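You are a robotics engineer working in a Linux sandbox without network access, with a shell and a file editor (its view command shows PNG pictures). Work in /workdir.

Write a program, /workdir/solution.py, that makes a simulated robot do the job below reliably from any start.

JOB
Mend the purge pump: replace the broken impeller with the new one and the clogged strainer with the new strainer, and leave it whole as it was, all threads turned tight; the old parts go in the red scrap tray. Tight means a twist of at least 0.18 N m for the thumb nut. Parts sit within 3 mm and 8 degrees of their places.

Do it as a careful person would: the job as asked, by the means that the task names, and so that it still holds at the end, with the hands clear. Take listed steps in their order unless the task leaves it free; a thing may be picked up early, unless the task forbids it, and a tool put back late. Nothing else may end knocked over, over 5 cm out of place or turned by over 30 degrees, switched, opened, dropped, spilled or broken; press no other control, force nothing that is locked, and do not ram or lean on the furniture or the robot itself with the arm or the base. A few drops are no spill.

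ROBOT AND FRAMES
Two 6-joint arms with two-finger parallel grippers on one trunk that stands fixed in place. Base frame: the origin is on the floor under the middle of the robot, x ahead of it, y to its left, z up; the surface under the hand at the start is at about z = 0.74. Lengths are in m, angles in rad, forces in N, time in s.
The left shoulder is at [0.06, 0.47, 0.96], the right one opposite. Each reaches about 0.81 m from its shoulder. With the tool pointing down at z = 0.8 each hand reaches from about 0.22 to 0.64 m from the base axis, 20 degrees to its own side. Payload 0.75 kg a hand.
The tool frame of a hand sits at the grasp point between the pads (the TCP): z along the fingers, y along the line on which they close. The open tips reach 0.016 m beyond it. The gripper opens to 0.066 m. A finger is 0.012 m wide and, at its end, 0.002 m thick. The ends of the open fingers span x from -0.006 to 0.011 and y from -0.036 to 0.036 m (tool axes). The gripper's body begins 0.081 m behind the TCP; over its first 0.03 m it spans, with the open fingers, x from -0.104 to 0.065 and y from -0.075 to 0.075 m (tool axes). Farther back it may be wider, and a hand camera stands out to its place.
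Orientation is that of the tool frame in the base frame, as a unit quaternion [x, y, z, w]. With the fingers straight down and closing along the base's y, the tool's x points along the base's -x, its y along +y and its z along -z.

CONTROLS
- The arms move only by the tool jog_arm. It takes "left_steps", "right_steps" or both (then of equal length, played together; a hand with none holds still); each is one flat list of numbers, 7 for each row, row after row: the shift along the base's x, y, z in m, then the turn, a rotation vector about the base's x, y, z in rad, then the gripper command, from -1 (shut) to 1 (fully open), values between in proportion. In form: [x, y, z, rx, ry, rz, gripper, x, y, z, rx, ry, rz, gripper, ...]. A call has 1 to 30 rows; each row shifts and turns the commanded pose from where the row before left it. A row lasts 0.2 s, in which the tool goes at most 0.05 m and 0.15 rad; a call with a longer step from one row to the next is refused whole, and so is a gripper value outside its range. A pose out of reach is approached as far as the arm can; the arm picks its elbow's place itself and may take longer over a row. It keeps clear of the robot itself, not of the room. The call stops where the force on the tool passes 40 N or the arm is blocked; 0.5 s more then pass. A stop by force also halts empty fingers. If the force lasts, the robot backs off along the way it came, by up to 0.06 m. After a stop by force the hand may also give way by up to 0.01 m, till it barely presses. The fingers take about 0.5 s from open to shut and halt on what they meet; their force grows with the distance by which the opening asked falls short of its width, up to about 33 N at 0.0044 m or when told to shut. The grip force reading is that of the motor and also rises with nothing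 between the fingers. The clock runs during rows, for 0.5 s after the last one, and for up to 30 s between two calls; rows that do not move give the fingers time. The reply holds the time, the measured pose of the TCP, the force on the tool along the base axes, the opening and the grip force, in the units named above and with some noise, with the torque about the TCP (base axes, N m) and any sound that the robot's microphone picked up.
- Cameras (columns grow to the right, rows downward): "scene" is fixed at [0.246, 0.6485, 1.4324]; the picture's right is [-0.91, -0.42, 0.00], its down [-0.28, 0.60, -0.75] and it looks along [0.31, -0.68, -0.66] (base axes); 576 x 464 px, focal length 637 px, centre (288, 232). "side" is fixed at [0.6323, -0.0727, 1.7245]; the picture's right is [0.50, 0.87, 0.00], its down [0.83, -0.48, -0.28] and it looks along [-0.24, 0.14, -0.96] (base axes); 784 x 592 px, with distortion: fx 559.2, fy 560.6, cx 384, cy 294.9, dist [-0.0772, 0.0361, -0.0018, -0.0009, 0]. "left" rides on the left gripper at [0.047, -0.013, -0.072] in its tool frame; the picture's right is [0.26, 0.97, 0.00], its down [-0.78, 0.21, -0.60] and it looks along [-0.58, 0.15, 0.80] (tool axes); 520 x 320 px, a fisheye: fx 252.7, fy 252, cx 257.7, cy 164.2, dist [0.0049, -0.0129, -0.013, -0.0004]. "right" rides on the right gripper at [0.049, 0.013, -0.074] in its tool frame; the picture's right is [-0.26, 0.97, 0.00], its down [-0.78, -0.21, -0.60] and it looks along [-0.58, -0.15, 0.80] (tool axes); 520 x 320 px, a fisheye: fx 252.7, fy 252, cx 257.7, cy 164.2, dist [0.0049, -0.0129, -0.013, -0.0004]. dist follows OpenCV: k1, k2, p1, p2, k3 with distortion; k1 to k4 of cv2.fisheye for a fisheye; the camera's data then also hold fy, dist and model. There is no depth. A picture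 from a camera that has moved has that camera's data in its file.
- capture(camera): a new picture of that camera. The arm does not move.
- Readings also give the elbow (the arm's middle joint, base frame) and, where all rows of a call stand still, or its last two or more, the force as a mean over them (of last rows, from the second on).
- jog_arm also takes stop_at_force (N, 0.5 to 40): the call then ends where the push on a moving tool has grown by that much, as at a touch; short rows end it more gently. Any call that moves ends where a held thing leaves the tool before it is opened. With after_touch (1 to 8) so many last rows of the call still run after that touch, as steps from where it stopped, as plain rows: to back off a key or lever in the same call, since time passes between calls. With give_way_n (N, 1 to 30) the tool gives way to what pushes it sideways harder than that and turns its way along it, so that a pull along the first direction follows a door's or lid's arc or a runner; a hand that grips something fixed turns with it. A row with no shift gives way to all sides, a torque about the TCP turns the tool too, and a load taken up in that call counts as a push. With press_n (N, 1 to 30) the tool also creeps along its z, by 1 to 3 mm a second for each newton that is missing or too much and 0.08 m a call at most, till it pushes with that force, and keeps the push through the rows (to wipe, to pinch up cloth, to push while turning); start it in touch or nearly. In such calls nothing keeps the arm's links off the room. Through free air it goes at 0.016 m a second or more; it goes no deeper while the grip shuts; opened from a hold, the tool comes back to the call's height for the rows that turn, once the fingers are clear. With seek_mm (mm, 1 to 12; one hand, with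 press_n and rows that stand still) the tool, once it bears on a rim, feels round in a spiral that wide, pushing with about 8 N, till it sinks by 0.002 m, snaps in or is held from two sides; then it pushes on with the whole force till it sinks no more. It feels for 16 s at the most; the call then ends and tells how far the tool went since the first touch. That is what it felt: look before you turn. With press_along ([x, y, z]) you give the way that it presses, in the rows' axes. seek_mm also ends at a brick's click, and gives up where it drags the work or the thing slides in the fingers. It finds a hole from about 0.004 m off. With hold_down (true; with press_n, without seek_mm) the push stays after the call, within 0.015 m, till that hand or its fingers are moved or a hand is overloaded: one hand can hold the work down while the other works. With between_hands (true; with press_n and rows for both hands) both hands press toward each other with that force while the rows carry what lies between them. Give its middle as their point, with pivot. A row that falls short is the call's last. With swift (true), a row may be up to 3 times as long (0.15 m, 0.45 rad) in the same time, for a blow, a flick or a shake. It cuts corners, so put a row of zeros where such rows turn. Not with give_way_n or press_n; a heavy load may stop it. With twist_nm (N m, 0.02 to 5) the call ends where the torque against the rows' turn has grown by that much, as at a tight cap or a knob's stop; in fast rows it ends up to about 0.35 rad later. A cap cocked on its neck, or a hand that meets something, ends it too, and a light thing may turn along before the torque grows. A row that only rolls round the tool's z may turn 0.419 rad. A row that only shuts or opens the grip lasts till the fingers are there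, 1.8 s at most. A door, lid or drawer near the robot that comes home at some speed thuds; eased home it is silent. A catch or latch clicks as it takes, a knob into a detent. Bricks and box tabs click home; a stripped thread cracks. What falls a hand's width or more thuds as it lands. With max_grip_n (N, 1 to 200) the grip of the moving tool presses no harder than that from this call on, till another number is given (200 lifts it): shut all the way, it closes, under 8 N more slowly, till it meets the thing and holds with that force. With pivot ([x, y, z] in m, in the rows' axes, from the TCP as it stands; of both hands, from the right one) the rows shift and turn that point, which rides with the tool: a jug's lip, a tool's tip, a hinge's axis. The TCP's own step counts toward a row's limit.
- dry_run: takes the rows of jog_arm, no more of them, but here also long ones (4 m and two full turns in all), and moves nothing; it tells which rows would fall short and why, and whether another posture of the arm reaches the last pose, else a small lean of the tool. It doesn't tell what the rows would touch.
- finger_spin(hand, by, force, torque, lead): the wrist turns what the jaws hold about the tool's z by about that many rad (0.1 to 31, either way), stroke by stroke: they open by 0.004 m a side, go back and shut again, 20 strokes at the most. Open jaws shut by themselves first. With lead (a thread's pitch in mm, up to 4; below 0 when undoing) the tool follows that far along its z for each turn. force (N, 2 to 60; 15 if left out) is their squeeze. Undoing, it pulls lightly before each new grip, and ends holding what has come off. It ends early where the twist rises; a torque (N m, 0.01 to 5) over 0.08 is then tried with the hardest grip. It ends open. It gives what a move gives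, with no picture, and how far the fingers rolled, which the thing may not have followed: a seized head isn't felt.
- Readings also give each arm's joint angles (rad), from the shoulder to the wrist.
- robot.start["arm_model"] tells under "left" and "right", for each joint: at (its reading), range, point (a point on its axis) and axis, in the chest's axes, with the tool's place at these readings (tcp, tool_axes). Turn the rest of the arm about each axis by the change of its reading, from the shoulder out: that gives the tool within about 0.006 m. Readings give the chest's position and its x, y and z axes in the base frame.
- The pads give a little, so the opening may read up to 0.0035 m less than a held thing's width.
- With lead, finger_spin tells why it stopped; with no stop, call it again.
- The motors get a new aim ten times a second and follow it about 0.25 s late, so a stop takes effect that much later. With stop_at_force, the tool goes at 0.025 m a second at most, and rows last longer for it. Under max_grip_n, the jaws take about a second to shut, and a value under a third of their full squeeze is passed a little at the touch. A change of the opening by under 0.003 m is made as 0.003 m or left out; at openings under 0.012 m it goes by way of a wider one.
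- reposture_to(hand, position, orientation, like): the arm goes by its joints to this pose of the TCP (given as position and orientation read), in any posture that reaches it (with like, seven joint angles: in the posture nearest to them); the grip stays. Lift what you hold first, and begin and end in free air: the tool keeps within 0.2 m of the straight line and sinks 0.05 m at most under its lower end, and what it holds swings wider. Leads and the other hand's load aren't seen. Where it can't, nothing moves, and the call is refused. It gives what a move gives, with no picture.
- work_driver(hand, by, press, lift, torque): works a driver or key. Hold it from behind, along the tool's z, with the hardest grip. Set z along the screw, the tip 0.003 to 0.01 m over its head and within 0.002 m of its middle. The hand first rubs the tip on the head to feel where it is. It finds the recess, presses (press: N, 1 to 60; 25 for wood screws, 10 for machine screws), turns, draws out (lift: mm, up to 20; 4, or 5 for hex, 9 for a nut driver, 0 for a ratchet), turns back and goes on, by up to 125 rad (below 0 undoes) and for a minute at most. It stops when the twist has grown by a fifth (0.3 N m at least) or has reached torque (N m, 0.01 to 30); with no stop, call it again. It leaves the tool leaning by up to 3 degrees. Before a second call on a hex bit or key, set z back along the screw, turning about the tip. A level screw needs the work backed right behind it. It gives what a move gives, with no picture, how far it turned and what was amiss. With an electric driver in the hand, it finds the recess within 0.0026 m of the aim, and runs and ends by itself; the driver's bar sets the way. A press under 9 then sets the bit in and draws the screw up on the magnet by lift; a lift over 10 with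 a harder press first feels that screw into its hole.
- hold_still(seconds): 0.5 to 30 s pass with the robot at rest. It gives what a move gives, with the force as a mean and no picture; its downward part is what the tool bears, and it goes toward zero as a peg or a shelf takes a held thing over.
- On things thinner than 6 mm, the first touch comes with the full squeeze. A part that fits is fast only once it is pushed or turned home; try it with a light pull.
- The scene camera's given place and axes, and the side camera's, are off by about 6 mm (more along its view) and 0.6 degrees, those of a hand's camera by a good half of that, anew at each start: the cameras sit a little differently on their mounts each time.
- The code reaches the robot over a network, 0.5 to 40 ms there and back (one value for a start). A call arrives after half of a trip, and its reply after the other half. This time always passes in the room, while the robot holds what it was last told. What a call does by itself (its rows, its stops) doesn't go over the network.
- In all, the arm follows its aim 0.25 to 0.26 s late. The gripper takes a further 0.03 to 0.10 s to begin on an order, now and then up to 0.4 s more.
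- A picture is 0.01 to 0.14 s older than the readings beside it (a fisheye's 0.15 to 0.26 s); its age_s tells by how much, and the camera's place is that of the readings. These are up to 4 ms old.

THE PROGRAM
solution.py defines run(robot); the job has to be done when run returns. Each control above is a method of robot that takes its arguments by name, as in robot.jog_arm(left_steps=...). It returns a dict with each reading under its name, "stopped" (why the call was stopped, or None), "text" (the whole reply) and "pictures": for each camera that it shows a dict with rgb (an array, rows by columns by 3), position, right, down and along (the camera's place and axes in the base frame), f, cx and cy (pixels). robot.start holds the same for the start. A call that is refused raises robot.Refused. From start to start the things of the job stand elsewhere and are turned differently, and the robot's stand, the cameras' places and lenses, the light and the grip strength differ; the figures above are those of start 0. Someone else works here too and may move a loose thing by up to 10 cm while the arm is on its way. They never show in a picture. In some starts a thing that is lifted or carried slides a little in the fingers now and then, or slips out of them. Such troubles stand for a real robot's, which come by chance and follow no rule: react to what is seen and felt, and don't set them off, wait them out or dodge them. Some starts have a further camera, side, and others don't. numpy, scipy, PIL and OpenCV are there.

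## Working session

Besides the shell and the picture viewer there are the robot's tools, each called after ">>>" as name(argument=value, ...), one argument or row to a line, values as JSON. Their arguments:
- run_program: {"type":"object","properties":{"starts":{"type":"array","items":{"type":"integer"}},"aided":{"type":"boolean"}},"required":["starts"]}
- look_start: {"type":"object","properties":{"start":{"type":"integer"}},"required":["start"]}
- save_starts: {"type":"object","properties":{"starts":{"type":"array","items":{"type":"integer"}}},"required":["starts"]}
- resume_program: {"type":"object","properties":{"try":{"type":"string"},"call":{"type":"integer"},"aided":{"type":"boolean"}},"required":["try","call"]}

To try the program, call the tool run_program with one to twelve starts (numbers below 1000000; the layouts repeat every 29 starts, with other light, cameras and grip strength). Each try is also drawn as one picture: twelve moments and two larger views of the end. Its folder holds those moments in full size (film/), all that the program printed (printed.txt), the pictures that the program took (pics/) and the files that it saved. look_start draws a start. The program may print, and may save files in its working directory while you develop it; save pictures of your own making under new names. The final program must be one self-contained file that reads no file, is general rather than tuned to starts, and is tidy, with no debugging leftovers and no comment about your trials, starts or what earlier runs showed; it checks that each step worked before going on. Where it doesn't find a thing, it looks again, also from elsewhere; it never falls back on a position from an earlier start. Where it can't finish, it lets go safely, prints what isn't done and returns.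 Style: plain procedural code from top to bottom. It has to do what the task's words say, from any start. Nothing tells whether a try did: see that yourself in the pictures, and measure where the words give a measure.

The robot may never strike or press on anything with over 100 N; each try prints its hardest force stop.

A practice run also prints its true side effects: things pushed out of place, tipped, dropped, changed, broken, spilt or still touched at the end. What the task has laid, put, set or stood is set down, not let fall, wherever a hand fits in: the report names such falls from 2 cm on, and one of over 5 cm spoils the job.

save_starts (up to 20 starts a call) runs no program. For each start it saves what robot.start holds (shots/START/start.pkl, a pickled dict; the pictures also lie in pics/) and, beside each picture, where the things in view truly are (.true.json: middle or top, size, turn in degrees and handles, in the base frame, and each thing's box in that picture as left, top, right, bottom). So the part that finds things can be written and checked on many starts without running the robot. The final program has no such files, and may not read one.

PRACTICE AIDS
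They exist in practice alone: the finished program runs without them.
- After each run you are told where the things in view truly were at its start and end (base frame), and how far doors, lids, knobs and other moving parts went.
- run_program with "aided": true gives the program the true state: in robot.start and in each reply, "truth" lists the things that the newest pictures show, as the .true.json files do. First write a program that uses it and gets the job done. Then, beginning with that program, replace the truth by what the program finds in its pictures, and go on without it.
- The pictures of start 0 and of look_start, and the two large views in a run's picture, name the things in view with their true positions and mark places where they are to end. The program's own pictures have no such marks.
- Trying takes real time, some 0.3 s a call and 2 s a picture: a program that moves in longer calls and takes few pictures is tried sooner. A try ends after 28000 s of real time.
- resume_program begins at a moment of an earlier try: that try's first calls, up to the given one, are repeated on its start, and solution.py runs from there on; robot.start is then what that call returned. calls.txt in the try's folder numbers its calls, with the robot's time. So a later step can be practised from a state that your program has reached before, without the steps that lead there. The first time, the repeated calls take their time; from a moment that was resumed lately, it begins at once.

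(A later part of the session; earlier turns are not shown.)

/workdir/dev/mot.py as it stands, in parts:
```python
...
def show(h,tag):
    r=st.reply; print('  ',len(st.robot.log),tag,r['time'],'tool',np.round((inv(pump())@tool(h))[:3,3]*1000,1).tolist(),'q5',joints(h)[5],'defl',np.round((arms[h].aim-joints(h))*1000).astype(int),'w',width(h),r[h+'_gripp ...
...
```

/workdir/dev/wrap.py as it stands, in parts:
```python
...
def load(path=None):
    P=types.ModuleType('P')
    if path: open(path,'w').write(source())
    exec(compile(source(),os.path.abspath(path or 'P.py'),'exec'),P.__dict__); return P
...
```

>>> run_program(
  starts=[111,112,113,114,115,116,117,118,119,120,121,122],
)

```text
start 111: the program ran to its end; ended at 936 s after 610 calls; force stops 0; side effects: none; picture: runs/022_start111/film.png
truly, at the start (base frame, m): purge pump body middle [0.376, 0.004, 0.793], turned -52.0 degrees; new impeller middle [0.441, 0.174, 0.762], turned -62.0 degrees; new strainer middle [0.405, 0.244, 0.763], turned -43.0 degrees; pump cover middle [0.376, 0.004, 0.826], turned -52.0 degrees; thumb nut middle [0.335, 0.055, 0.832], turned -52.0 degrees; thumb nut middle [0.417, -0.048, 0.832], turned -52.0 degrees; red scrap tray top [0.492, -0.206, 0.753], turned -91.0 degrees; purge pump parts board middle [0.426, 0.03, 0.744], turned -91.0 degrees; red scrap tray middle [0.492, -0.206, 0.761], turned -91.0 degrees; folded teal t-shirt middle [0.373, -0.408, 0.771], turned -89.0 degrees; folded teal t-shirt middle [0.367, -0.402, 0.75], turned -91.0 degrees
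truly, at the end (base frame, m): purge pump body middle [0.379, 0.003, 0.793], turned -51.0 degrees; new impeller middle [0.365, 0.019, 0.816], turned -79.0 degrees; new strainer middle [0.397, -0.019, 0.817], turned -65.0 degrees; pump cover middle [0.38, 0.002, 0.826], turned -50.0 degrees; thumb nut middle [0.337, 0.054, 0.832], turned 81.0 degrees; thumb nut middle [0.421, -0.048, 0.832], turned 36.0 degrees; broken impeller middle [0.494, -0.231, 0.766], turned -83.0 degrees; clogged strainer middle [0.497, -0.18, 0.767], turned -70.0 degrees; red scrap tray top [0.495, -0.207, 0.753], turned -91.0 degrees; folded teal t-shirt middle [0.373, -0.408, 0.771], turned -89.0 degrees; folded teal t-shirt middle [0.367, -0.402, 0.75], turned -91.0 degrees; red long-sleeved top middle [0.5, 0.448, 0.768], its own corners (two of the hem, then the upper outer ends) [[0.513, 0.364, 0.744], [0.469, 0.373, 0.741], [0.427, 0.452, 0.755], [0.498, 0.508, 0.755]], the middle of its top edge [0.419, 0.469, 0.753], 15% lying open; red scrap tray middle [0.495, -0.207, 0.761], turned -91.0 degrees; yellow t-shirt middle [0.594, -0.395, 0.769], its own corners (two of the hem, then the upper outer ends) [[0.642, -0.415, 0.742], [0.576, -0.409, 0.741], [0.508, -0.415, 0.741], [0.659, -0.357, 0.741]], the middle of its top edge [0.539, -0.38, 0.762], 20% lying open
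The pump is mended.

start 112: the program ran to its end; ended at 688 s after 428 calls; force stops 0; side effects: none; picture: runs/022_start112/film.png
truly, at the start (base frame, m): purge pump body middle [0.406, -0.014, 0.793], turned -53.0 degrees; new impeller middle [0.569, 0.058, 0.762], turned 15.0 degrees; new strainer middle [0.413, 0.174, 0.763], turned 44.0 degrees; pump cover middle [0.406, -0.014, 0.826], turned -53.0 degrees; thumb nut middle [0.366, 0.039, 0.832], turned -53.0 degrees; thumb nut middle [0.446, -0.067, 0.832], turned -53.0 degrees; red scrap tray top [0.5, -0.255, 0.753], turned -90.0 degrees; purge pump parts board middle [0.43, -0.02, 0.744], turned -90.0 degrees; red scrap tray middle [0.5, -0.255, 0.761], turned -90.0 degrees; red long-sleeved top middle [0.5, 0.398, 0.768], its own corners (two of the hem, then the upper outer ends) [[0.513, 0.314, 0.744], [0.469, 0.323, 0.741], [0.427, 0.402, 0.755], [0.498, 0.458, 0.755]], the middle of its top edge [0.419, 0.419, 0.753], 15% lying open; folded teal t-shirt middle [0.373, -0.458, 0.771], turned -89.0 degrees; folded teal t-shirt middle [0.367, -0.452, 0.75], turned -91.0 degrees
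truly, at the end (base frame, m): purge pump body middle [0.404, -0.016, 0.793], turned -47.0 degrees; new impeller middle [0.573, 0.059, 0.762], turned 15.0 degrees; new strainer middle [0.416, 0.174, 0.763], turned 44.0 degrees; pump cover middle [0.329, -0.195, 0.76], turned -90.0 degrees; thumb nut middle [0.477, 0.233, 0.758], turned 132.0 degrees; thumb nut middle [0.416, -0.164, 0.758], turned -131.0 degrees; broken impeller middle [0.389, 0.0, 0.816], turned -62.0 degrees; clogged strainer middle [0.423, -0.037, 0.817], turned -47.0 degrees; red scrap tray top [0.504, -0.255, 0.753], turned -90.0 degrees; folded teal t-shirt middle [0.373, -0.458, 0.771], turned -89.0 degrees; folded teal t-shirt middle [0.367, -0.452, 0.75], turned -91.0 degrees; red long-sleeved top middle [0.5, 0.398, 0.768], its own corners (two of the hem, then the upper outer ends) [[0.513, 0.314, 0.744], [0.469, 0.323, 0.741], [0.427, 0.402, 0.755], [0.498, 0.458, 0.755]], the middle of its top edge [0.419, 0.419, 0.753], 15% lying open; red scrap tray middle [0.504, -0.255, 0.761], turned -90.0 degrees; yellow t-shirt middle [0.594, -0.445, 0.769], its own corners (two of the hem, then the upper outer ends) [[0.642, -0.465, 0.742], [0.576, -0.459, 0.741], [0.508, -0.465, 0.741], [0.659, -0.407, 0.741]], the middle of its top edge [0.539, -0.43, 0.762], 20% lying open
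Trouble trying to put the broken impeller in the tray: the right arm stopped in row 7 (right hand): the held thing left the tool; the commanded pose is now the measured one
Trouble trying to put the broken impeller in the tray: the broken impeller is not to be seen
Trouble trying to put the broken impeller in the tray: the broken impeller is not to be seen
Trouble trying to put the broken impeller in the tray: the broken impeller is not to be seen
Trouble trying to put the broken impeller in the tray: the broken impeller is not to be seen
Not done: put the broken impeller in the tray; fit the new impeller; put the clogged strainer in the tray; fit the new strainer; fit the cover; screw the left nut tight; screw the right nut tight; put the pump back in its place

start 113: the program ran to its end; ended at 1124 s after 734 calls; force stops 0; side effects: none; picture: runs/022_start113/film.png
truly, at the start (base frame, m): purge pump body middle [0.439, -0.008, 0.793], turned -56.0 degrees; new impeller middle [0.572, 0.111, 0.762], turned -96.0 degrees; new strainer middle [0.352, 0.161, 0.763], turned -170.0 degrees; pump cover middle [0.439, -0.008, 0.826], turned -56.0 degrees; thumb nut middle [0.403, 0.047, 0.832], turned -56.0 degrees; thumb nut middle [0.476, -0.063, 0.832], turned -56.0 degrees; red scrap tray top [0.486, -0.207, 0.753], turned -90.0 degrees; purge pump parts board middle [0.417, 0.028, 0.744], turned -90.0 degrees; red scrap tray middle [0.486, -0.207, 0.761], turned -90.0 degrees; red long-sleeved top middle [0.5, 0.448, 0.768], its own corners (two of the hem, then the upper outer ends) [[0.513, 0.364, 0.744], [0.469, 0.373, 0.741], [0.427, 0.452, 0.755], [0.498, 0.508, 0.755]], the middle of its top edge [0.419, 0.469, 0.753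], 15% lying open; folded teal t-shirt middle [0.373, -0.408, 0.771], turned -89.0 degrees; folded teal t-shirt middle [0.367, -0.403, 0.75], turned -91.0 degrees
truly, at the end (base frame, m): purge pump body middle [0.406, -0.023, 0.793], turned -56.0 degrees; new impeller middle [0.394, -0.005, 0.816], turned -116.0 degrees; new strainer middle [0.422, -0.046, 0.817], turned -177.0 degrees; pump cover middle [0.406, -0.022, 0.826], turned -56.0 degrees; thumb nut middle [0.369, 0.032, 0.832], turned 75.0 degrees; thumb nut middle [0.286, -0.043, 0.76], turned -7.0 degrees; broken impeller middle [0.495, -0.184, 0.766], turned -77.0 degrees; clogged strainer middle [0.492, -0.233, 0.767], turned -75.0 degrees; red scrap tray top [0.489, -0.209, 0.753], turned -90.0 degrees; folded teal t-shirt middle [0.373, -0.408, 0.771], turned -89.0 degrees; folded teal t-shirt middle [0.367, -0.403, 0.75], turned -91.0 degrees; red long-sleeved top middle [0.5, 0.448, 0.768], its own corners (two of the hem, then the upper outer ends) [[0.513, 0.364, 0.744], [0.469, 0.373, 0.741], [0.427, 0.452, 0.755], [0.498, 0.508, 0.755]], the middle of its top edge [0.419, 0.469, 0.753], 15% lying open; red scrap tray middle [0.489, -0.209, 0.761], turned -90.0 degrees; yellow t-shirt middle [0.593, -0.395, 0.769], its own corners (two of the hem, then the upper outer ends) [[0.642, -0.415, 0.742], [0.576, -0.41, 0.741], [0.508, -0.415, 0.741], [0.659, -0.357, 0.741]], the middle of its top edge [0.539, -0.38, 0.762], 20% lying open
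Trouble trying to fit the cover: the cover does not go into its seat
Trouble trying to screw the right nut tight: the right arm stopped in row 7 (right hand): the held thing left the tool; the commanded pose is now the measured one
Trouble trying to screw the right nut tight: the right nut is not to be seen
Trouble trying to screw the right nut tight: the right nut is not to be seen
Trouble trying to screw the right nut tight: the right nut is not to be seen
Trouble trying to screw the right nut tight: the right nut is not to be seen
Not done: screw the right nut tight; put the pump back in its place

start 114: the program ran to its end; ended at 1007 s after 658 calls; force stops 0; side effects: none; picture: runs/022_start114/film.png
truly, at the start (base frame, m): purge pump body middle [0.451, -0.107, 0.793], turned -90.0 degrees; new impeller middle [0.553, 0.118, 0.762], turned -127.0 degrees; new strainer middle [0.391, 0.154, 0.763], turned 29.0 degrees; pump cover middle [0.451, -0.107, 0.826], turned -90.0 degrees; thumb nut middle [0.451, -0.041, 0.832], turned -90.0 degrees; thumb nut middle [0.451, -0.173, 0.832], turned -90.0 degrees; red scrap tray top [0.5, -0.305, 0.753], turned -90.0 degrees; red scrap tray middle [0.5, -0.305, 0.761], turned -90.0 degrees; folded teal t-shirt middle [0.373, -0.508, 0.771], turned -89.0 degrees; purge pump parts board middle [0.43, -0.07, 0.744], turned -90.0 degrees; folded teal t-shirt middle [0.366, -0.503, 0.75], turned -91.0 degrees; yellow t-shirt middle [0.593, -0.495, 0.769], its own corners (two of the hem, then the upper outer ends) [[0.642, -0.515, 0.742], [0.576, -0.51, 0.741], [0.508, -0.515, 0.741], [0.659, -0.457, 0.741]], the middle of its top edge [0.539, -0.48, 0.762], 20% lying open; red long-sleeved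 top middle [0.5, 0.348, 0.768], its own corners (two of the hem, then the upper outer ends) [[0.513, 0.264, 0.744], [0.469, 0.273, 0.741], [0.427, 0.352, 0.755], [0.498, 0.408, 0.755]], the middle of its top edge [0.419, 0.369, 0.753], 15% lying open
truly, at the end (base frame, m): purge pump body middle [0.454, -0.111, 0.793], turned -89.0 degrees; new impeller middle [0.453, -0.089, 0.816], turned -145.0 degrees; new strainer middle [0.455, -0.141, 0.817], turned 17.0 degrees; pump cover middle [0.455, -0.11, 0.826], turned -89.0 degrees; thumb nut middle [0.453, -0.045, 0.832], turned -107.0 degrees; thumb nut middle [0.456, -0.177, 0.832], turned 6.0 degrees; broken impeller middle [0.504, -0.279, 0.766], turned -118.0 degrees; clogged strainer middle [0.5, -0.329, 0.767], turned -120.0 degrees; red scrap tray top [0.503, -0.304, 0.753], turned -90.0 degrees; folded teal t-shirt middle [0.373, -0.508, 0.771], turned -89.0 degrees; folded teal t-shirt middle [0.366, -0.503, 0.75], turned -91.0 degrees; red long-sleeved top middle [0.5, 0.348, 0.768], its own corners (two of the hem, then the upper outer ends) [[0.513, 0.264, 0.744], [0.469, 0.273, 0.741], [0.427, 0.352, 0.755], [0.498, 0.408, 0.755]], the middle of its top edge [0.419, 0.369, 0.753], 15% lying open; red scrap tray middle [0.503, -0.304, 0.761], turned -90.0 degrees; yellow t-shirt middle [0.593, -0.495, 0.769], its own corners (two of the hem, then the upper outer ends) [[0.642, -0.515, 0.742], [0.576, -0.51, 0.741], [0.508, -0.515, 0.741], [0.659, -0.457, 0.741]], the middle of its top edge [0.539, -0.48, 0.762], 20% lying open
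The pump is mended.

start 115: the program ran to its end; ended at 1064 s after 703 calls; force stops 0; side effects: none; picture: runs/022_start115/film.png
truly, at the start (base frame, m): purge pump body middle [0.472, 0.046, 0.793], turned -74.0 degrees; new impeller middle [0.407, 0.267, 0.762], turned 73.0 degrees; new strainer middle [0.36, 0.162, 0.763], turned 47.0 degrees; pump cover middle [0.472, 0.046, 0.826], turned -74.0 degrees; thumb nut middle [0.454, 0.109, 0.832], turned -74.0 degrees; thumb nut middle [0.491, -0.017, 0.832], turned -74.0 degrees; red scrap tray top [0.5, -0.205, 0.753], turned -90.0 degrees; red scrap tray middle [0.5, -0.205, 0.761], turned -90.0 degrees; purge pump parts board middle [0.43, 0.03, 0.744], turned -90.0 degrees; folded teal t-shirt middle [0.373, -0.408, 0.771], turned -89.0 degrees; folded teal t-shirt middle [0.367, -0.403, 0.75], turned -91.0 degrees; yellow t-shirt middle [0.593, -0.395, 0.769], its own corners (two of the hem, then the upper outer ends) [[0.642, -0.415, 0.742], [0.576, -0.41, 0.741], [0.508, -0.415, 0.741], [0.659, -0.357, 0.741]], the middle of its top edge [0.539, -0.38, 0.762], 20% lying open
truly, at the end (base frame, m): purge pump body middle [0.474, 0.045, 0.793], turned -75.0 degrees; new impeller middle [0.468, 0.067, 0.816], turned 51.0 degrees; new strainer middle [0.48, 0.017, 0.817], turned 37.0 degrees; pump cover middle [0.474, 0.046, 0.826], turned -75.0 degrees; thumb nut middle [0.457, 0.109, 0.832], turned 18.0 degrees; thumb nut middle [0.491, -0.018, 0.832], turned -13.0 degrees; broken impeller middle [0.504, -0.226, 0.766], turned -97.0 degrees; clogged strainer middle [0.504, -0.176, 0.767], turned -87.0 degrees; red scrap tray top [0.503, -0.204, 0.753], turned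 -90.0 degrees; folded teal t-shirt middle [0.373, -0.408, 0.771], turned -89.0 degrees; folded teal t-shirt middle [0.367, -0.403, 0.75], turned -91.0 degrees; red long-sleeved top middle [0.5, 0.448, 0.768], its own corners (two of the hem, then the upper outer ends) [[0.513, 0.364, 0.744], [0.469, 0.373, 0.741], [0.427, 0.452, 0.755], [0.498, 0.508, 0.755]], the middle of its top edge [0.419, 0.469, 0.753], 15% lying open; yellow t-shirt middle [0.593, -0.395, 0.769], its own corners (two of the hem, then the upper outer ends) [[0.642, -0.415, 0.742], [0.576, -0.41, 0.741], [0.508, -0.415, 0.741], [0.659, -0.357, 0.741]], the middle of its top edge [0.539, -0.38, 0.762], 20% lying open; red scrap tray middle [0.503, -0.204, 0.761], turned -90.0 degrees
Trouble trying to screw the left nut tight: the left nut does not show where it was
The pump is mended.

start 116: the program ran to its end; ended at 923 s after 610 calls; force stops 0; side effects: none; picture: runs/022_start116/film.png
truly, at the start (base frame, m): purge pump body middle [0.377, 0.006, 0.793], turned -70.0 degrees; new impeller middle [0.442, 0.201, 0.762], turned -112.0 degrees; new strainer middle [0.416, -0.16, 0.763], turned -87.0 degrees; pump cover middle [0.377, 0.006, 0.826], turned -70.0 degrees; thumb nut middle [0.355, 0.068, 0.832], turned -70.0 degrees; thumb nut middle [0.399, -0.056, 0.832], turned -70.0 degrees; red scrap tray top [0.557, -0.109, 0.753], turned 28.0 degrees; purge pump parts board middle [0.43, -0.02, 0.744], turned -90.0 degrees; red long-sleeved top middle [0.5, 0.398, 0.768], its own corners (two of the hem, then the upper outer ends) [[0.513, 0.314, 0.744], [0.469, 0.323, 0.741], [0.427, 0.402, 0.755], [0.498, 0.458, 0.755]], the middle of its top edge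 [0.419, 0.419, 0.753], 15% lying open; red scrap tray middle [0.557, -0.109, 0.761], turned 28.0 degrees; folded teal t-shirt middle [0.373, -0.458, 0.771], turned -89.0 degrees; folded teal t-shirt middle [0.366, -0.453, 0.75], turned -91.0 degrees
truly, at the end (base frame, m): purge pump body middle [0.38, 0.007, 0.793], turned -71.0 degrees; new impeller middle [0.372, 0.027, 0.816], turned -132.0 degrees; new strainer middle [0.39, -0.021, 0.817], turned -75.0 degrees; pump cover middle [0.381, 0.006, 0.826], turned -71.0 degrees; thumb nut middle [0.358, 0.069, 0.832], turned 90.0 degrees; thumb nut middle [0.401, -0.055, 0.832], turned 7.0 degrees; broken impeller middle [0.542, -0.117, 0.766], turned -92.0 degrees; clogged strainer middle [0.583, -0.097, 0.767], turned -89.0 degrees; red scrap tray top [0.558, -0.109, 0.753], turned 28.0 degrees; folded teal t-shirt middle [0.373, -0.458, 0.771], turned -89.0 degrees; folded teal t-shirt middle [0.366, -0.453, 0.75], turned -91.0 degrees; red long-sleeved top middle [0.5, 0.398, 0.768], its own corners (two of the hem, then the upper outer ends) [[0.513, 0.314, 0.744], [0.469, 0.323, 0.741], [0.427, 0.402, 0.755], [0.498, 0.458, 0.755]], the middle of its top edge [0.419, 0.419, 0.753], 15% lying open; yellow t-shirt middle [0.593, -0.445, 0.769], its own corners (two of the hem, then the upper outer ends) [[0.642, -0.465, 0.742], [0.576, -0.46, 0.741], [0.508, -0.465, 0.741], [0.659, -0.407, 0.741]], the middle of its top edge [0.539, -0.43, 0.762], 20% lying open
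The pump is mended.

start 117: the program ran to its end; ended at 1046 s after 681 calls; force stops 0; side effects: none; picture: runs/022_start117/film.png
truly, at the start (base frame, m): purge pump body middle [0.417, 0.065, 0.793], turned -51.0 degrees; new impeller middle [0.467, 0.254, 0.762], turned -109.0 degrees; new strainer middle [0.413, 0.226, 0.763], turned -175.0 degrees; pump cover middle [0.417, 0.065, 0.826], turned -51.0 degrees; thumb nut middle [0.375, 0.116, 0.832], turned -51.0 degrees; thumb nut middle [0.458, 0.013, 0.832], turned -51.0 degrees; red scrap tray top [0.5, -0.155, 0.753], turned -90.0 degrees; red scrap tray middle [0.5, -0.155, 0.761], turned -90.0 degrees; purge pump parts board middle [0.43, 0.08, 0.744], turned -90.0 degrees; folded teal t-shirt middle [0.373, -0.358, 0.771], turned -89.0 degrees; folded teal t-shirt middle [0.367, -0.352, 0.75], turned -91.0 degrees
truly, at the end (base frame, m): purge pump body middle [0.417, 0.061, 0.793], turned -48.0 degrees; new impeller middle [0.403, 0.078, 0.816], turned -137.0 degrees; new strainer middle [0.436, 0.04, 0.817], turned 163.0 degrees; pump cover middle [0.418, 0.061, 0.826], turned -48.0 degrees; thumb nut middle [0.373, 0.11, 0.832], turned 71.0 degrees; thumb nut middle [0.461, 0.012, 0.832], turned -33.0 degrees; broken impeller middle [0.505, -0.179, 0.766], turned -78.0 degrees; clogged strainer middle [0.506, -0.131, 0.767], turned -63.0 degrees; red scrap tray top [0.503, -0.157, 0.753], turned -90.0 degrees; folded teal t-shirt middle [0.373, -0.358, 0.771], turned -89.0 degrees; folded teal t-shirt middle [0.367, -0.352, 0.75], turned -91.0 degrees; red long-sleeved top middle [0.5, 0.498, 0.768], its own corners (two of the hem, then the upper outer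 ends) [[0.513, 0.414, 0.744], [0.469, 0.423, 0.741], [0.427, 0.502, 0.755], [0.498, 0.558, 0.755]], the middle of its top edge [0.419, 0.519, 0.753], 15% lying open; yellow t-shirt middle [0.594, -0.345, 0.769], its own corners (two of the hem, then the upper outer ends) [[0.642, -0.365, 0.742], [0.576, -0.359, 0.741], [0.508, -0.365, 0.741], [0.659, -0.307, 0.741]], the middle of its top edge [0.539, -0.33, 0.762], 20% lying open; red scrap tray middle [0.503, -0.157, 0.761], turned -90.0 degrees; purge pump parts board middle [0.432, 0.078, 0.744], turned -90.0 degrees
The pump is mended.

start 118: the program ran to its end; ended at 928 s after 608 calls; force stops 0; side effects: none; picture: runs/022_start118/film.png
truly, at the start (base frame, m): purge pump body middle [0.349, -0.078, 0.793], turned -76.0 degrees; new impeller middle [0.485, 0.022, 0.762], turned 127.0 degrees; new strainer middle [0.371, 0.106, 0.763], turned -143.0 degrees; pump cover middle [0.349, -0.078, 0.826], turned -76.0 degrees; thumb nut middle [0.333, -0.014, 0.832], turned -76.0 degrees; thumb nut middle [0.365, -0.142, 0.832], turned -76.0 degrees; red scrap tray top [0.524, -0.115, 0.753], turned 88.0 degrees; purge pump parts board middle [0.43, -0.07, 0.744], turned -90.0 degrees; red scrap tray middle [0.524, -0.115, 0.761], turned 88.0 degrees
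truly, at the end (base frame, m): purge pump body middle [0.35, -0.076, 0.793], turned -76.0 degrees; new impeller middle [0.345, -0.055, 0.816], turned 110.0 degrees; new strainer middle [0.357, -0.103, 0.817], turned -158.0 degrees; pump cover middle [0.351, -0.075, 0.826], turned -76.0 degrees; thumb nut middle [0.334, -0.012, 0.832], turned -18.0 degrees; thumb nut middle [0.366, -0.14, 0.832], turned 81.0 degrees; broken impeller middle [0.527, -0.088, 0.766], turned -90.0 degrees; clogged strainer middle [0.523, -0.139, 0.767], turned -89.0 degrees; red scrap tray top [0.526, -0.115, 0.753], turned 88.0 degrees; folded teal t-shirt middle [0.373, -0.508, 0.771], turned -89.0 degrees; folded teal t-shirt middle [0.367, -0.502, 0.75], turned -91.0 degrees; red long-sleeved top middle [0.5, 0.348, 0.768], its own corners (two of the hem, then the upper outer ends) [[0.513, 0.264, 0.744], [0.469, 0.273, 0.741], [0.427, 0.352, 0.755], [0.498, 0.408, 0.755]], the middle of its top edge [0.419, 0.369, 0.753], 15% lying open; yellow t-shirt middle [0.594, -0.495, 0.769], its own corners (two of the hem, then the upper outer ends) [[0.642, -0.515, 0.742], [0.576, -0.509, 0.741], [0.508, -0.515, 0.741], [0.659, -0.457, 0.741]], the middle of its top edge [0.539, -0.48, 0.762], 20% lying open
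The pump is mended.

start 119: the program ran to its end; ended at 932 s after 603 calls; force stops 0; side effects: none; picture: runs/022_start119/film.png
truly, at the start (base frame, m): purge pump body middle [0.388, 0.005, 0.793], turned -73.0 degrees; new impeller middle [0.521, 0.227, 0.762], turned -70.0 degrees; new strainer middle [0.373, 0.224, 0.763], turned 51.0 degrees; pump cover middle [0.388, 0.005, 0.826], turned -73.0 degrees; thumb nut middle [0.368, 0.067, 0.832], turned -73.0 degrees; thumb nut middle [0.407, -0.058, 0.832], turned -73.0 degrees; red scrap tray top [0.5, -0.205, 0.753], turned -90.0 degrees; red scrap tray middle [0.5, -0.205, 0.761], turned -90.0 degrees; folded teal t-shirt middle [0.373, -0.408, 0.771], turned -89.0 degrees; purge pump parts board middle [0.43, 0.03, 0.744], turned -90.0 degrees; folded teal t-shirt middle [0.367, -0.403, 0.75], turned -91.0 degrees; yellow t-shirt middle [0.593, -0.395, 0.769], its own corners (two of the hem, then the upper outer ends) [[0.642, -0.415, 0.742], [0.576, -0.41, 0.741], [0.508, -0.415, 0.741], [0.659, -0.357, 0.741]], the middle of its top edge [0.539, -0.38, 0.762], 20% lying open
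truly, at the end (base frame, m): purge pump body middle [0.39, 0.007, 0.793], turned -71.0 degrees; new strainer middle [0.399, -0.021, 0.817], turned 33.0 degrees; pump cover middle [0.391, 0.006, 0.826], turned -71.0 degrees; thumb nut middle [0.368, 0.069, 0.832], turned 90.0 degrees; thumb nut middle [0.411, -0.056, 0.832], turned 2.0 degrees; broken impeller middle [0.505, -0.179, 0.766], turned -94.0 degrees; clogged strainer middle [0.502, -0.23, 0.767], turned -95.0 degrees; red scrap tray top [0.502, -0.205, 0.753], turned -90.0 degrees; folded teal t-shirt middle [0.373, -0.408, 0.771], turned -89.0 degrees; folded teal t-shirt middle [0.367, -0.403, 0.75], turned -91.0 degrees; red long-sleeved top middle [0.5, 0.448, 0.768], its own corners (two of the hem, then the upper outer ends) [[0.513, 0.364, 0.744], [0.469, 0.373, 0.741], [0.427, 0.452, 0.755], [0.498, 0.508, 0.755]], the middle of its top edge [0.419, 0.469, 0.753], 15% lying open; yellow t-shirt middle [0.593, -0.395, 0.769], its own corners (two of the hem, then the upper outer ends) [[0.642, -0.415, 0.742], [0.576, -0.41, 0.741], [0.508, -0.415, 0.741], [0.659, -0.357, 0.741]], the middle of its top edge [0.539, -0.38, 0.762], 20% lying open; red scrap tray middle [0.502, -0.205, 0.761], turned -90.0 degrees
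The pump is mended.

start 120: the program ran to its end; ended at 579 s after 332 calls; force stops 0; side effects: none; picture: runs/022_start120/film.png
truly, at the start (base frame, m): purge pump body middle [0.397, -0.006, 0.793], turned -97.0 degrees; new impeller middle [0.547, 0.239, 0.762], turned -50.0 degrees; new strainer middle [0.339, 0.178, 0.763], turned -176.0 degrees; pump cover middle [0.397, -0.006, 0.826], turned -97.0 degrees; thumb nut middle [0.405, 0.06, 0.832], turned -97.0 degrees; thumb nut middle [0.389, -0.071, 0.832], turned -97.0 degrees; red scrap tray top [0.5, -0.205, 0.753], turned -90.0 degrees; purge pump parts board middle [0.43, 0.03, 0.744], turned -90.0 degrees; red scrap tray middle [0.5, -0.205, 0.761], turned -90.0 degrees; folded teal t-shirt middle [0.373, -0.408, 0.771], turned -89.0 degrees; folded teal t-shirt middle [0.367, -0.403, 0.75], turned -91.0 degrees
truly, at the end (base frame, m): purge pump body middle [0.397, -0.005, 0.793], turned -95.0 degrees; new impeller middle [0.547, 0.238, 0.762], turned -50.0 degrees; new strainer middle [0.339, 0.177, 0.763], turned -176.0 degrees; pump cover middle [0.397, -0.005, 0.826], turned -95.0 degrees; thumb nut middle [0.43, 0.238, 0.758], turned 102.0 degrees; thumb nut middle [0.391, -0.071, 0.838], turned 115.0 degrees; red scrap tray top [0.5, -0.206, 0.753], turned -90.0 degrees; folded teal t-shirt middle [0.373, -0.408, 0.771], turned -89.0 degrees; folded teal t-shirt middle [0.367, -0.403, 0.75], turned -91.0 degrees; red long-sleeved top middle [0.5, 0.448, 0.768], its own corners (two of the hem, then the upper outer ends) [[0.513, 0.364, 0.744], [0.469, 0.373, 0.741], [0.427, 0.452, 0.755], [0.498, 0.508, 0.755]], the middle of its top edge [0.419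, 0.469, 0.753], 15% lying open; yellow t-shirt middle [0.593, -0.395, 0.769], its own corners (two of the hem, then the upper outer ends) [[0.642, -0.415, 0.742], [0.576, -0.41, 0.741], [0.508, -0.415, 0.741], [0.659, -0.357, 0.741]], the middle of its top edge [0.539, -0.38, 0.762], 20% lying open; red scrap tray middle [0.5, -0.206, 0.761], turned -90.0 degrees
Trouble trying to take off the right nut: the right arm stopped in row 7 (right hand): the held thing left the tool; the commanded pose is now the measured one
Trouble trying to take off the right nut: the right nut is not to be seen
Trouble trying to take off the right nut: the right nut is not to be seen
Trouble trying to take off the right nut: the right nut is not to be seen
Trouble trying to take off the right nut: the right nut is not to be seen
Not done: take off the right nut; take off the cover; put the broken impeller in the tray; fit the new impeller; put the clogged strainer in the tray; fit the new strainer; fit the cover; screw the left nut tight; screw the right nut tight; put the pump back in its place

start 121: the program ran to its end; ended at 1012 s after 652 calls; force stops 0; side effects: none; picture: runs/022_start121/film.png
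truly, at the start (base frame, m): purge pump body middle [0.398, 0.094, 0.793], turned -96.0 degrees; new impeller middle [0.541, 0.189, 0.762], turned 143.0 degrees; new strainer middle [0.38, 0.256, 0.763], turned -84.0 degrees; pump cover middle [0.398, 0.094, 0.826], turned -96.0 degrees; thumb nut middle [0.405, 0.16, 0.832], turned -96.0 degrees; thumb nut middle [0.391, 0.028, 0.832], turned -96.0 degrees; red scrap tray top [0.5, -0.155, 0.753], turned -90.0 degrees; purge pump parts board middle [0.43, 0.08, 0.744], turned -90.0 degrees; red scrap tray middle [0.5, -0.155, 0.761], turned -90.0 degrees; folded teal t-shirt middle [0.373, -0.358, 0.771], turned -89.0 degrees; folded teal t-shirt middle [0.367, -0.352, 0.75], turned -91.0 degrees
truly, at the end (base frame, m): purge pump body middle [0.398, 0.091, 0.793], turned -98.0 degrees; new impeller middle [0.401, 0.113, 0.816], turned 119.0 degrees; new strainer middle [0.394, 0.062, 0.817], turned -109.0 degrees; pump cover middle [0.398, 0.091, 0.826], turned -97.0 degrees; thumb nut middle [0.407, 0.157, 0.832], turned 30.0 degrees; thumb nut middle [0.389, 0.026, 0.832], turned -87.0 degrees; broken impeller middle [0.504, -0.178, 0.766], turned -122.0 degrees; clogged strainer middle [0.499, -0.13, 0.767], turned -114.0 degrees; red scrap tray top [0.502, -0.155, 0.753], turned -90.0 degrees; folded teal t-shirt middle [0.373, -0.358, 0.771], turned -89.0 degrees; folded teal t-shirt middle [0.367, -0.352, 0.75], turned -91.0 degrees; red long-sleeved top middle [0.5, 0.498, 0.768], its own corners (two of the hem, then the upper outer ends) [[0.513, 0.414, 0.744], [0.469, 0.423, 0.741], [0.427, 0.502, 0.755], [0.498, 0.558, 0.755]], the middle of its top edge [0.419, 0.519, 0.753], 15% lying open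; yellow t-shirt middle [0.594, -0.345, 0.769], its own corners (two of the hem, then the upper outer ends) [[0.642, -0.365, 0.742], [0.576, -0.359, 0.741], [0.508, -0.365, 0.741], [0.659, -0.307, 0.741]], the middle of its top edge [0.539, -0.33, 0.762], 20% lying open; red scrap tray middle [0.502, -0.155, 0.761], turned -90.0 degrees
The pump is mended.

start 122: the program ran to its end; ended at 1022 s after 663 calls; force stops 0; side effects: none; picture: runs/022_start122/film.png
truly, at the start (base frame, m): purge pump body middle [0.447, -0.056, 0.793], turned -99.0 degrees; new impeller middle [0.492, 0.152, 0.762], turned -133.0 degrees; new strainer middle [0.33, 0.142, 0.763], turned 34.0 degrees; pump cover middle [0.447, -0.056, 0.826], turned -99.0 degrees; thumb nut middle [0.457, 0.01, 0.832], turned -99.0 degrees; thumb nut middle [0.437, -0.121, 0.832], turned -99.0 degrees; red scrap tray top [0.5, -0.305, 0.753], turned -90.0 degrees; purge pump parts board middle [0.43, -0.07, 0.744], turned -90.0 degrees; red long-sleeved top middle [0.5, 0.348, 0.768], its own corners (two of the hem, then the upper outer ends) [[0.513, 0.264, 0.744], [0.469, 0.273, 0.741], [0.427, 0.352, 0.755], [0.498, 0.408, 0.755]], the middle of its top edge [0.419, 0.369, 0.753], 15% lying open; red scrap tray middle [0.5, -0.305, 0.761], turned -90.0 degrees
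truly, at the end (base frame, m): purge pump body middle [0.443, -0.056, 0.793], turned -100.0 degrees; new impeller middle [0.447, -0.035, 0.816], turned -152.0 degrees; pump cover middle [0.444, -0.056, 0.826], turned -99.0 degrees; thumb nut middle [0.454, 0.009, 0.832], turned 40.0 degrees; thumb nut middle [0.432, -0.121, 0.832], turned 53.0 degrees; broken impeller middle [0.505, -0.329, 0.766], turned -135.0 degrees; clogged strainer middle [0.5, -0.279, 0.767], turned -123.0 degrees; red scrap tray top [0.501, -0.305, 0.753], turned -90.0 degrees; folded teal t-shirt middle [0.373, -0.508, 0.771], turned -89.0 degrees; folded teal t-shirt middle [0.367, -0.502, 0.75], turned -91.0 degrees; red long-sleeved top middle [0.5, 0.348, 0.768], its own corners (two of the hem, then the upper outer ends) [[0.513, 0.264, 0.744], [0.469, 0.273, 0.741], [0.427, 0.352, 0.755], [0.498, 0.408, 0.755]], the middle of its top edge [0.419, 0.369, 0.753], 15% lying open; red scrap tray middle [0.501, -0.305, 0.761], turned -90.0 degrees; yellow t-shirt middle [0.594, -0.495, 0.769], its own corners (two of the hem, then the upper outer ends) [[0.642, -0.515, 0.742], [0.576, -0.509, 0.741], [0.508, -0.515, 0.741], [0.659, -0.457, 0.741]], the middle of its top edge [0.539, -0.48, 0.762], 20% lying open
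Trouble trying to screw the left nut tight: the left nut does not show where it was
The pump is mended.
```

```bash
cd /workdir; for s in 112 113 120; do echo == $s; grep -n -B4 -A3 "left the tool" runs/022_start$s/calls.txt | cut -c1-260; done; ls runs/022_start113 runs/022_start113/film
```

```text
== 112
== 113
== 120
runs/022_start113:
calls.txt
film
film.png
pics
printed.txt
solution.py

runs/022_start113/film:
00_0s.png
01_36s.png
02_84s.png
03_127s.png
04_178s.png
05_278s.png
06_382s.png
07_588s.png
08_689s.png
09_808s.png
10_1002s.png
11_1124s.png
```

```bash
cd /workdir; head -5 runs/022_start112/calls.txt | cut -c1-300; for s in 112 113 120; do echo == $s; grep -n -i -B4 -A3 "stop" runs/022_start$s/calls.txt | cut -c1-260 | head -20; done; ls runs/022_start113/pics | tail -60 | tr '\n' ' '; cat dev/sv2.py | head -30
```

```text
1 3.4 s jog_arm
2 6.7 s jog_arm
3 9.4 s jog_arm
4 9.4 s capture
5 12.2 s jog_arm
== 112
== 113
== 120
704_left.json 704_left.png 706_left.json 706_left.png 708_left.json 708_left.png 711_right.json 711_right.png 713_right.json 713_right.png 716_left.json 716_left.png 721_right.json 721_right.png 725_left.json 725_left.png 731_left.json 731_left.png 733_left.json 733_left.png 735_left.json 735_left.png 738_right.json 738_right.png 740_right.json 740_right.png 742_right.json 742_right.png 744_right.json 744_right.png 747_left.json 747_left.png 750_left.json 750_left.png 752_left.json 752_left.png 756_right.json 756_right.png 762_right.json 762_right.png 764_right.json 764_right.png 766_right.json 766_right.png 769_left.json 769_left.png 771_left.json 771_left.png 773_left.json 773_left.png 776_right.json 776_right.png 779_left.json 779_left.png 782_left.json 782_left.png 784_left.json 784_left.png 788_right.json 788_right.png import sys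; sys.path.insert(0,'/workdir/dev')
from wrap import *
import geo,json
from PIL import Image
P=load()
def pic_view(f):
    d=json.load(open(f[:-4]+'.json')); d['rgb']=np.array(Image.open(f).convert('RGB')); hand=f[:-4].split('_')[-1]
    v=P.view_of(d); v.pose=P.pose(P.square(np.array([d['right'],d['down'],d['along']]).T),d['position']); v.wood=np.zeros(3); v.hand=hand
    return P.without(v,v.pose@P.inv(P.arms[hand].mount),P.finger_hulls(.066))
def data():
    seen=set()
    for r in sorted(glob.glob('/workdir/runs/0*'))[::-1]:
        i=int(r.split('start')[-1])
        if r.split('/')[-1]<'016' or i in seen or not os.path.exists(f'/workdir/shots/{i}'): continue
        seen.add(i); P.begin(types.SimpleNamespace(start=geo.start(i))); D.truth=geo.truth(i); t=true('body')
        V=[pic_view(f) for f in sorted(glob.glob(r+'/pics/*.png')) if '/000_' not in f and int(f.split('/')[-1][:3])<30][:7]
        yield i,V,P.level(*t['centre'][:2],P.BOARD,np.radians(t['yaw']))
if __name__=='__main__':
  for i,V,T in data():
    area=np.all([P.reach(h,P.TABLE)<.9 for h in P.HANDS],0)&(abs(P.TABLE[...,0]-.43)<.21); s='%2d'%i
    for patch,mix in ((P.box(0,0,.09,.054,0,.025),(-.55,-.45,0)),(P.box(0,0,.09,.054,0,.025),(-1,0,1)),(P.box(0,0,.09,.054,0,.025),(-1,0,.7)),(P.box(0,0,.092,.06,0,.02),(-1,0,.7)),(P.box(0,0,.09,.054,0,.04),(-1,0,.7))):
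        P.PATCHES['pump']=(patch,mix); g,sc=P.spot(V[:6],'pump',area); e=P.gap(g,T); s+=' | %.2f %4d %4d %3d'%(sc,e[0]*1000,e[1]*1000,np.degrees(e[5]))
    print(s)
```

```bash
cd /workdir; cat > dev/pl.py <<'EOF'
import sys,glob,json,numpy as np
r=sys.argv[1]; a,b=int(sys.argv[2]),int(sys.argv[3])
for f in sorted(glob.glob(f'/workdir/runs/{r}/pics/*.json')):
    n=int(f.split('/')[-1].split('_')[0])
    if a<=n<=b and 'true' not in f: d=json.load(open(f)); print(f.split('/')[-1][:-5],np.round(np.array(d['position'])*1000).astype(int),end='; ')
print()
EOF
python3 dev/pl.py 022_start112 300 380; python3 dev/pl.py 022_start113 620 700; python3 dev/pl.py 022_start120 200 260; cat runs/022_start120/pics/2[0-1]*_right.json | head -c 600
```

```text
303_right [ 363 -158  878]; 306_right [379 -69 963]; 308_right [380 -67 937]; 311_right [381 -66 915]; 320_right [375 -73 946]; 323_right [ 274 -218  891]; 329_right [ 269 -220  879]; 332_right [345 -42 954]; 334_right [349 -41 923]; 337_right [350 -41 901]; 349_right [ 190 -233 1045]; 351_right [ 279  -65 1043]; 353_right [ 400 -214 1042]; 357_left [ 194  225 1048]; 359_left [ 285   55 1048]; 361_left [ 404  206 1047]; 363_left [232 157 967]; 366_right [ 288 -334  964]; 371_left [455 246 968]; 373_left [360 395 965]; 376_left [354 356 968]; 
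622_left [325  25 925]; 641_left [326  25 923]; 647_right [289 -97 903]; 649_right [ 290 -100  876]; 653_right [ 290 -100  852]; 656_right [ 290 -100  863]; 665_right [ 191 -224 1050]; 667_right [ 282  -56 1047]; 669_right [ 402 -205 1047]; 672_left [ 191  233 1044]; 674_left [ 281   62 1044]; 676_left [ 401  212 1046]; 679_right [245 -98 968]; 683_left [374 350 966]; 685_left [438 243 968]; 687_left [356 431 966]; 691_right [ 562 -278  930]; 697_right [ 190 -224 1125]; 699_right [ 282  -57 1122]; 
206_right [ 419 -112  925]; 218_right [ 419 -112  928]; 229_right [ 419 -112  929]; 240_right [ 420 -112  930]; 251_right [ 190 -229 1045]; 253_right [ 277  -59 1044]; 255_right [ 399 -206 1045]; 258_left [ 188  230 1043]; 260_left [ 277   61 1043]; 
{"position": [0.4193, -0.1118, 0.9254], "right": [-0.8481, -0.5296, 0.0143], "down": [-0.4274, 0.6998, 0.5723], "along": [-0.3131, 0.4792, -0.8199], "f": 252.7, "cx": 257.7, "cy": 164.2, "fy": 252.0, "dist": [0.0049, -0.0129, -0.013, -0.0004], "model": "fisheye", "age_s": 0.204}{"position": [0.4194, -0.1125, 0.9278], "right": [-0.8447, -0.5349, 0.0173], "down": [-0.4326, 0.7014, 0.5665], "along": [-0.3152, 0.4711, -0.8239], "f": 252.7, "cx": 257.7, "cy": 164.2, "fy": 252.0, "dist": [0.0049, -0.0129, -0.013, -0.0004], "model": "fisheye", "age_s": 0.19}
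```

View /workdir/runs/022_start113/film.png

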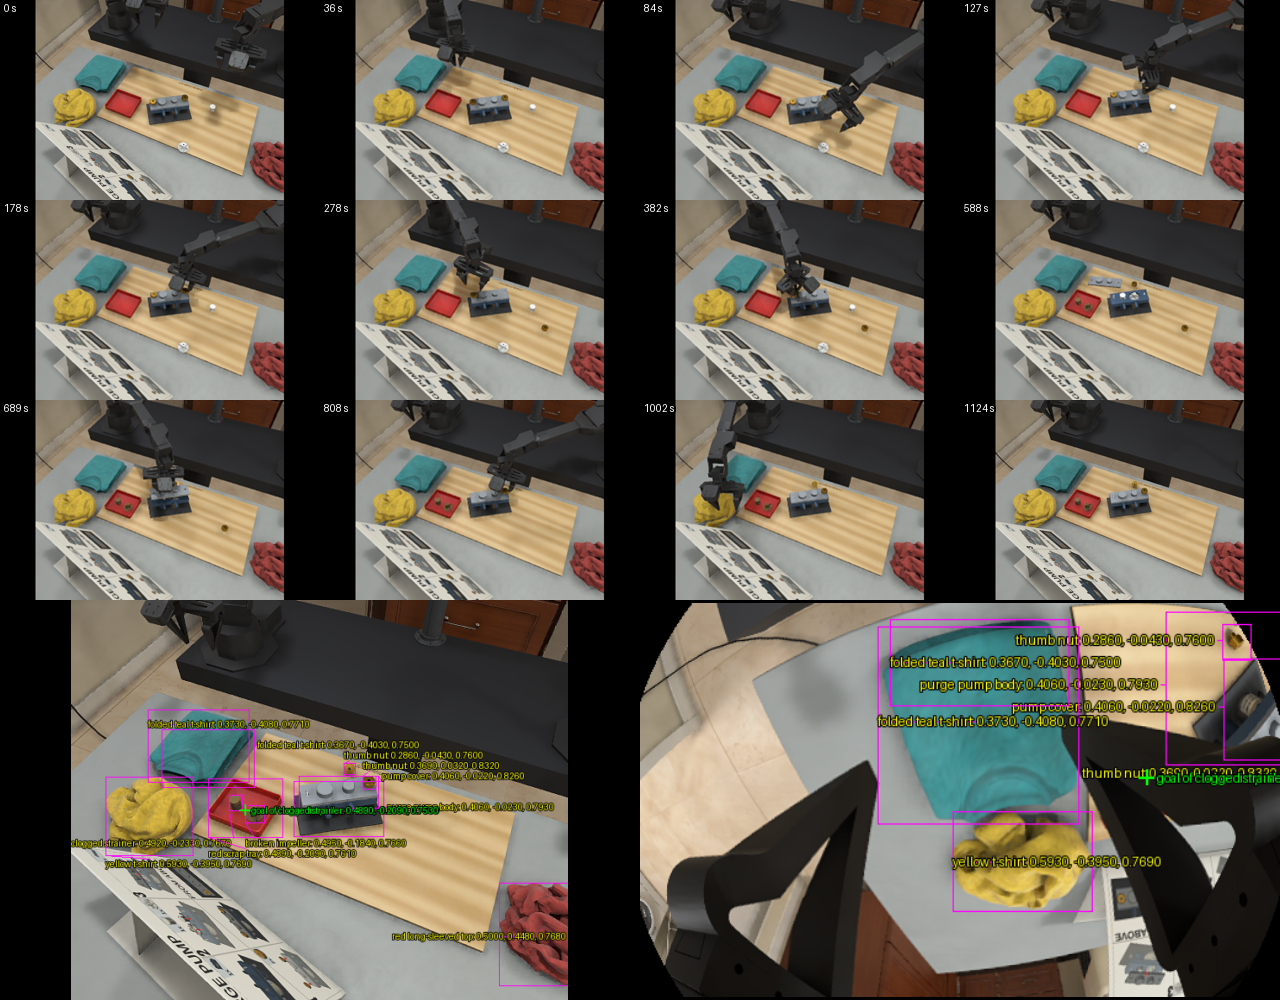

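```bash
cd /workdir; cat > /tmp/m.py <<'EOF'
import cv2,numpy as np,sys
fs=['022_start113/pics/679_right','022_start112/pics/351_right','022_start120/pics/253_right','021_start3/pics/'+sys.argv[1]]
ims=[cv2.resize(cv2.imread('/workdir/runs/'+f+'.png'),None,fx=1.5,fy=1.5,interpolation=cv2.INTER_CUBIC) for f in fs]
cv2.imwrite('/workdir/dev/show.png',np.vstack([np.hstack(ims[:2]),np.hstack(ims[2:])]))
EOF
python3 dev/pl.py 021_start3 140 185; sed -n '322,336p' runs/022_start112/calls.txt | tr '\n' ';'
```

```text
142_left [322  74 934]; 153_left [322  74 933]; 159_left [320  76 949]; 168_left [ 193  224 1049]; 170_left [ 287   60 1051]; 172_left [ 406  210 1053]; 176_right [ 192 -229 1045]; 178_right [ 284  -59 1049]; 180_right [ 404 -210 1047]; 184_left [274 138 965]; 
322 516.4 s jog_arm;323 518.9 s jog_arm;324 522.4 s jog_arm;325 522.4 s capture;326 525.6 s jog_arm;327 525.6 s capture;328 527.3 s jog_arm;329 529.0 s jog_arm;330 529.0 s capture;331 530.1 s jog_arm;332 531.2 s jog_arm;333 531.9 s jog_arm;334 533.0 s jog_arm;335 536.1 s jog_arm;336 536.1 s capture;
```

```bash
cd /workdir; python3 /tmp/m.py 184_left
```

```text
(no output)
```

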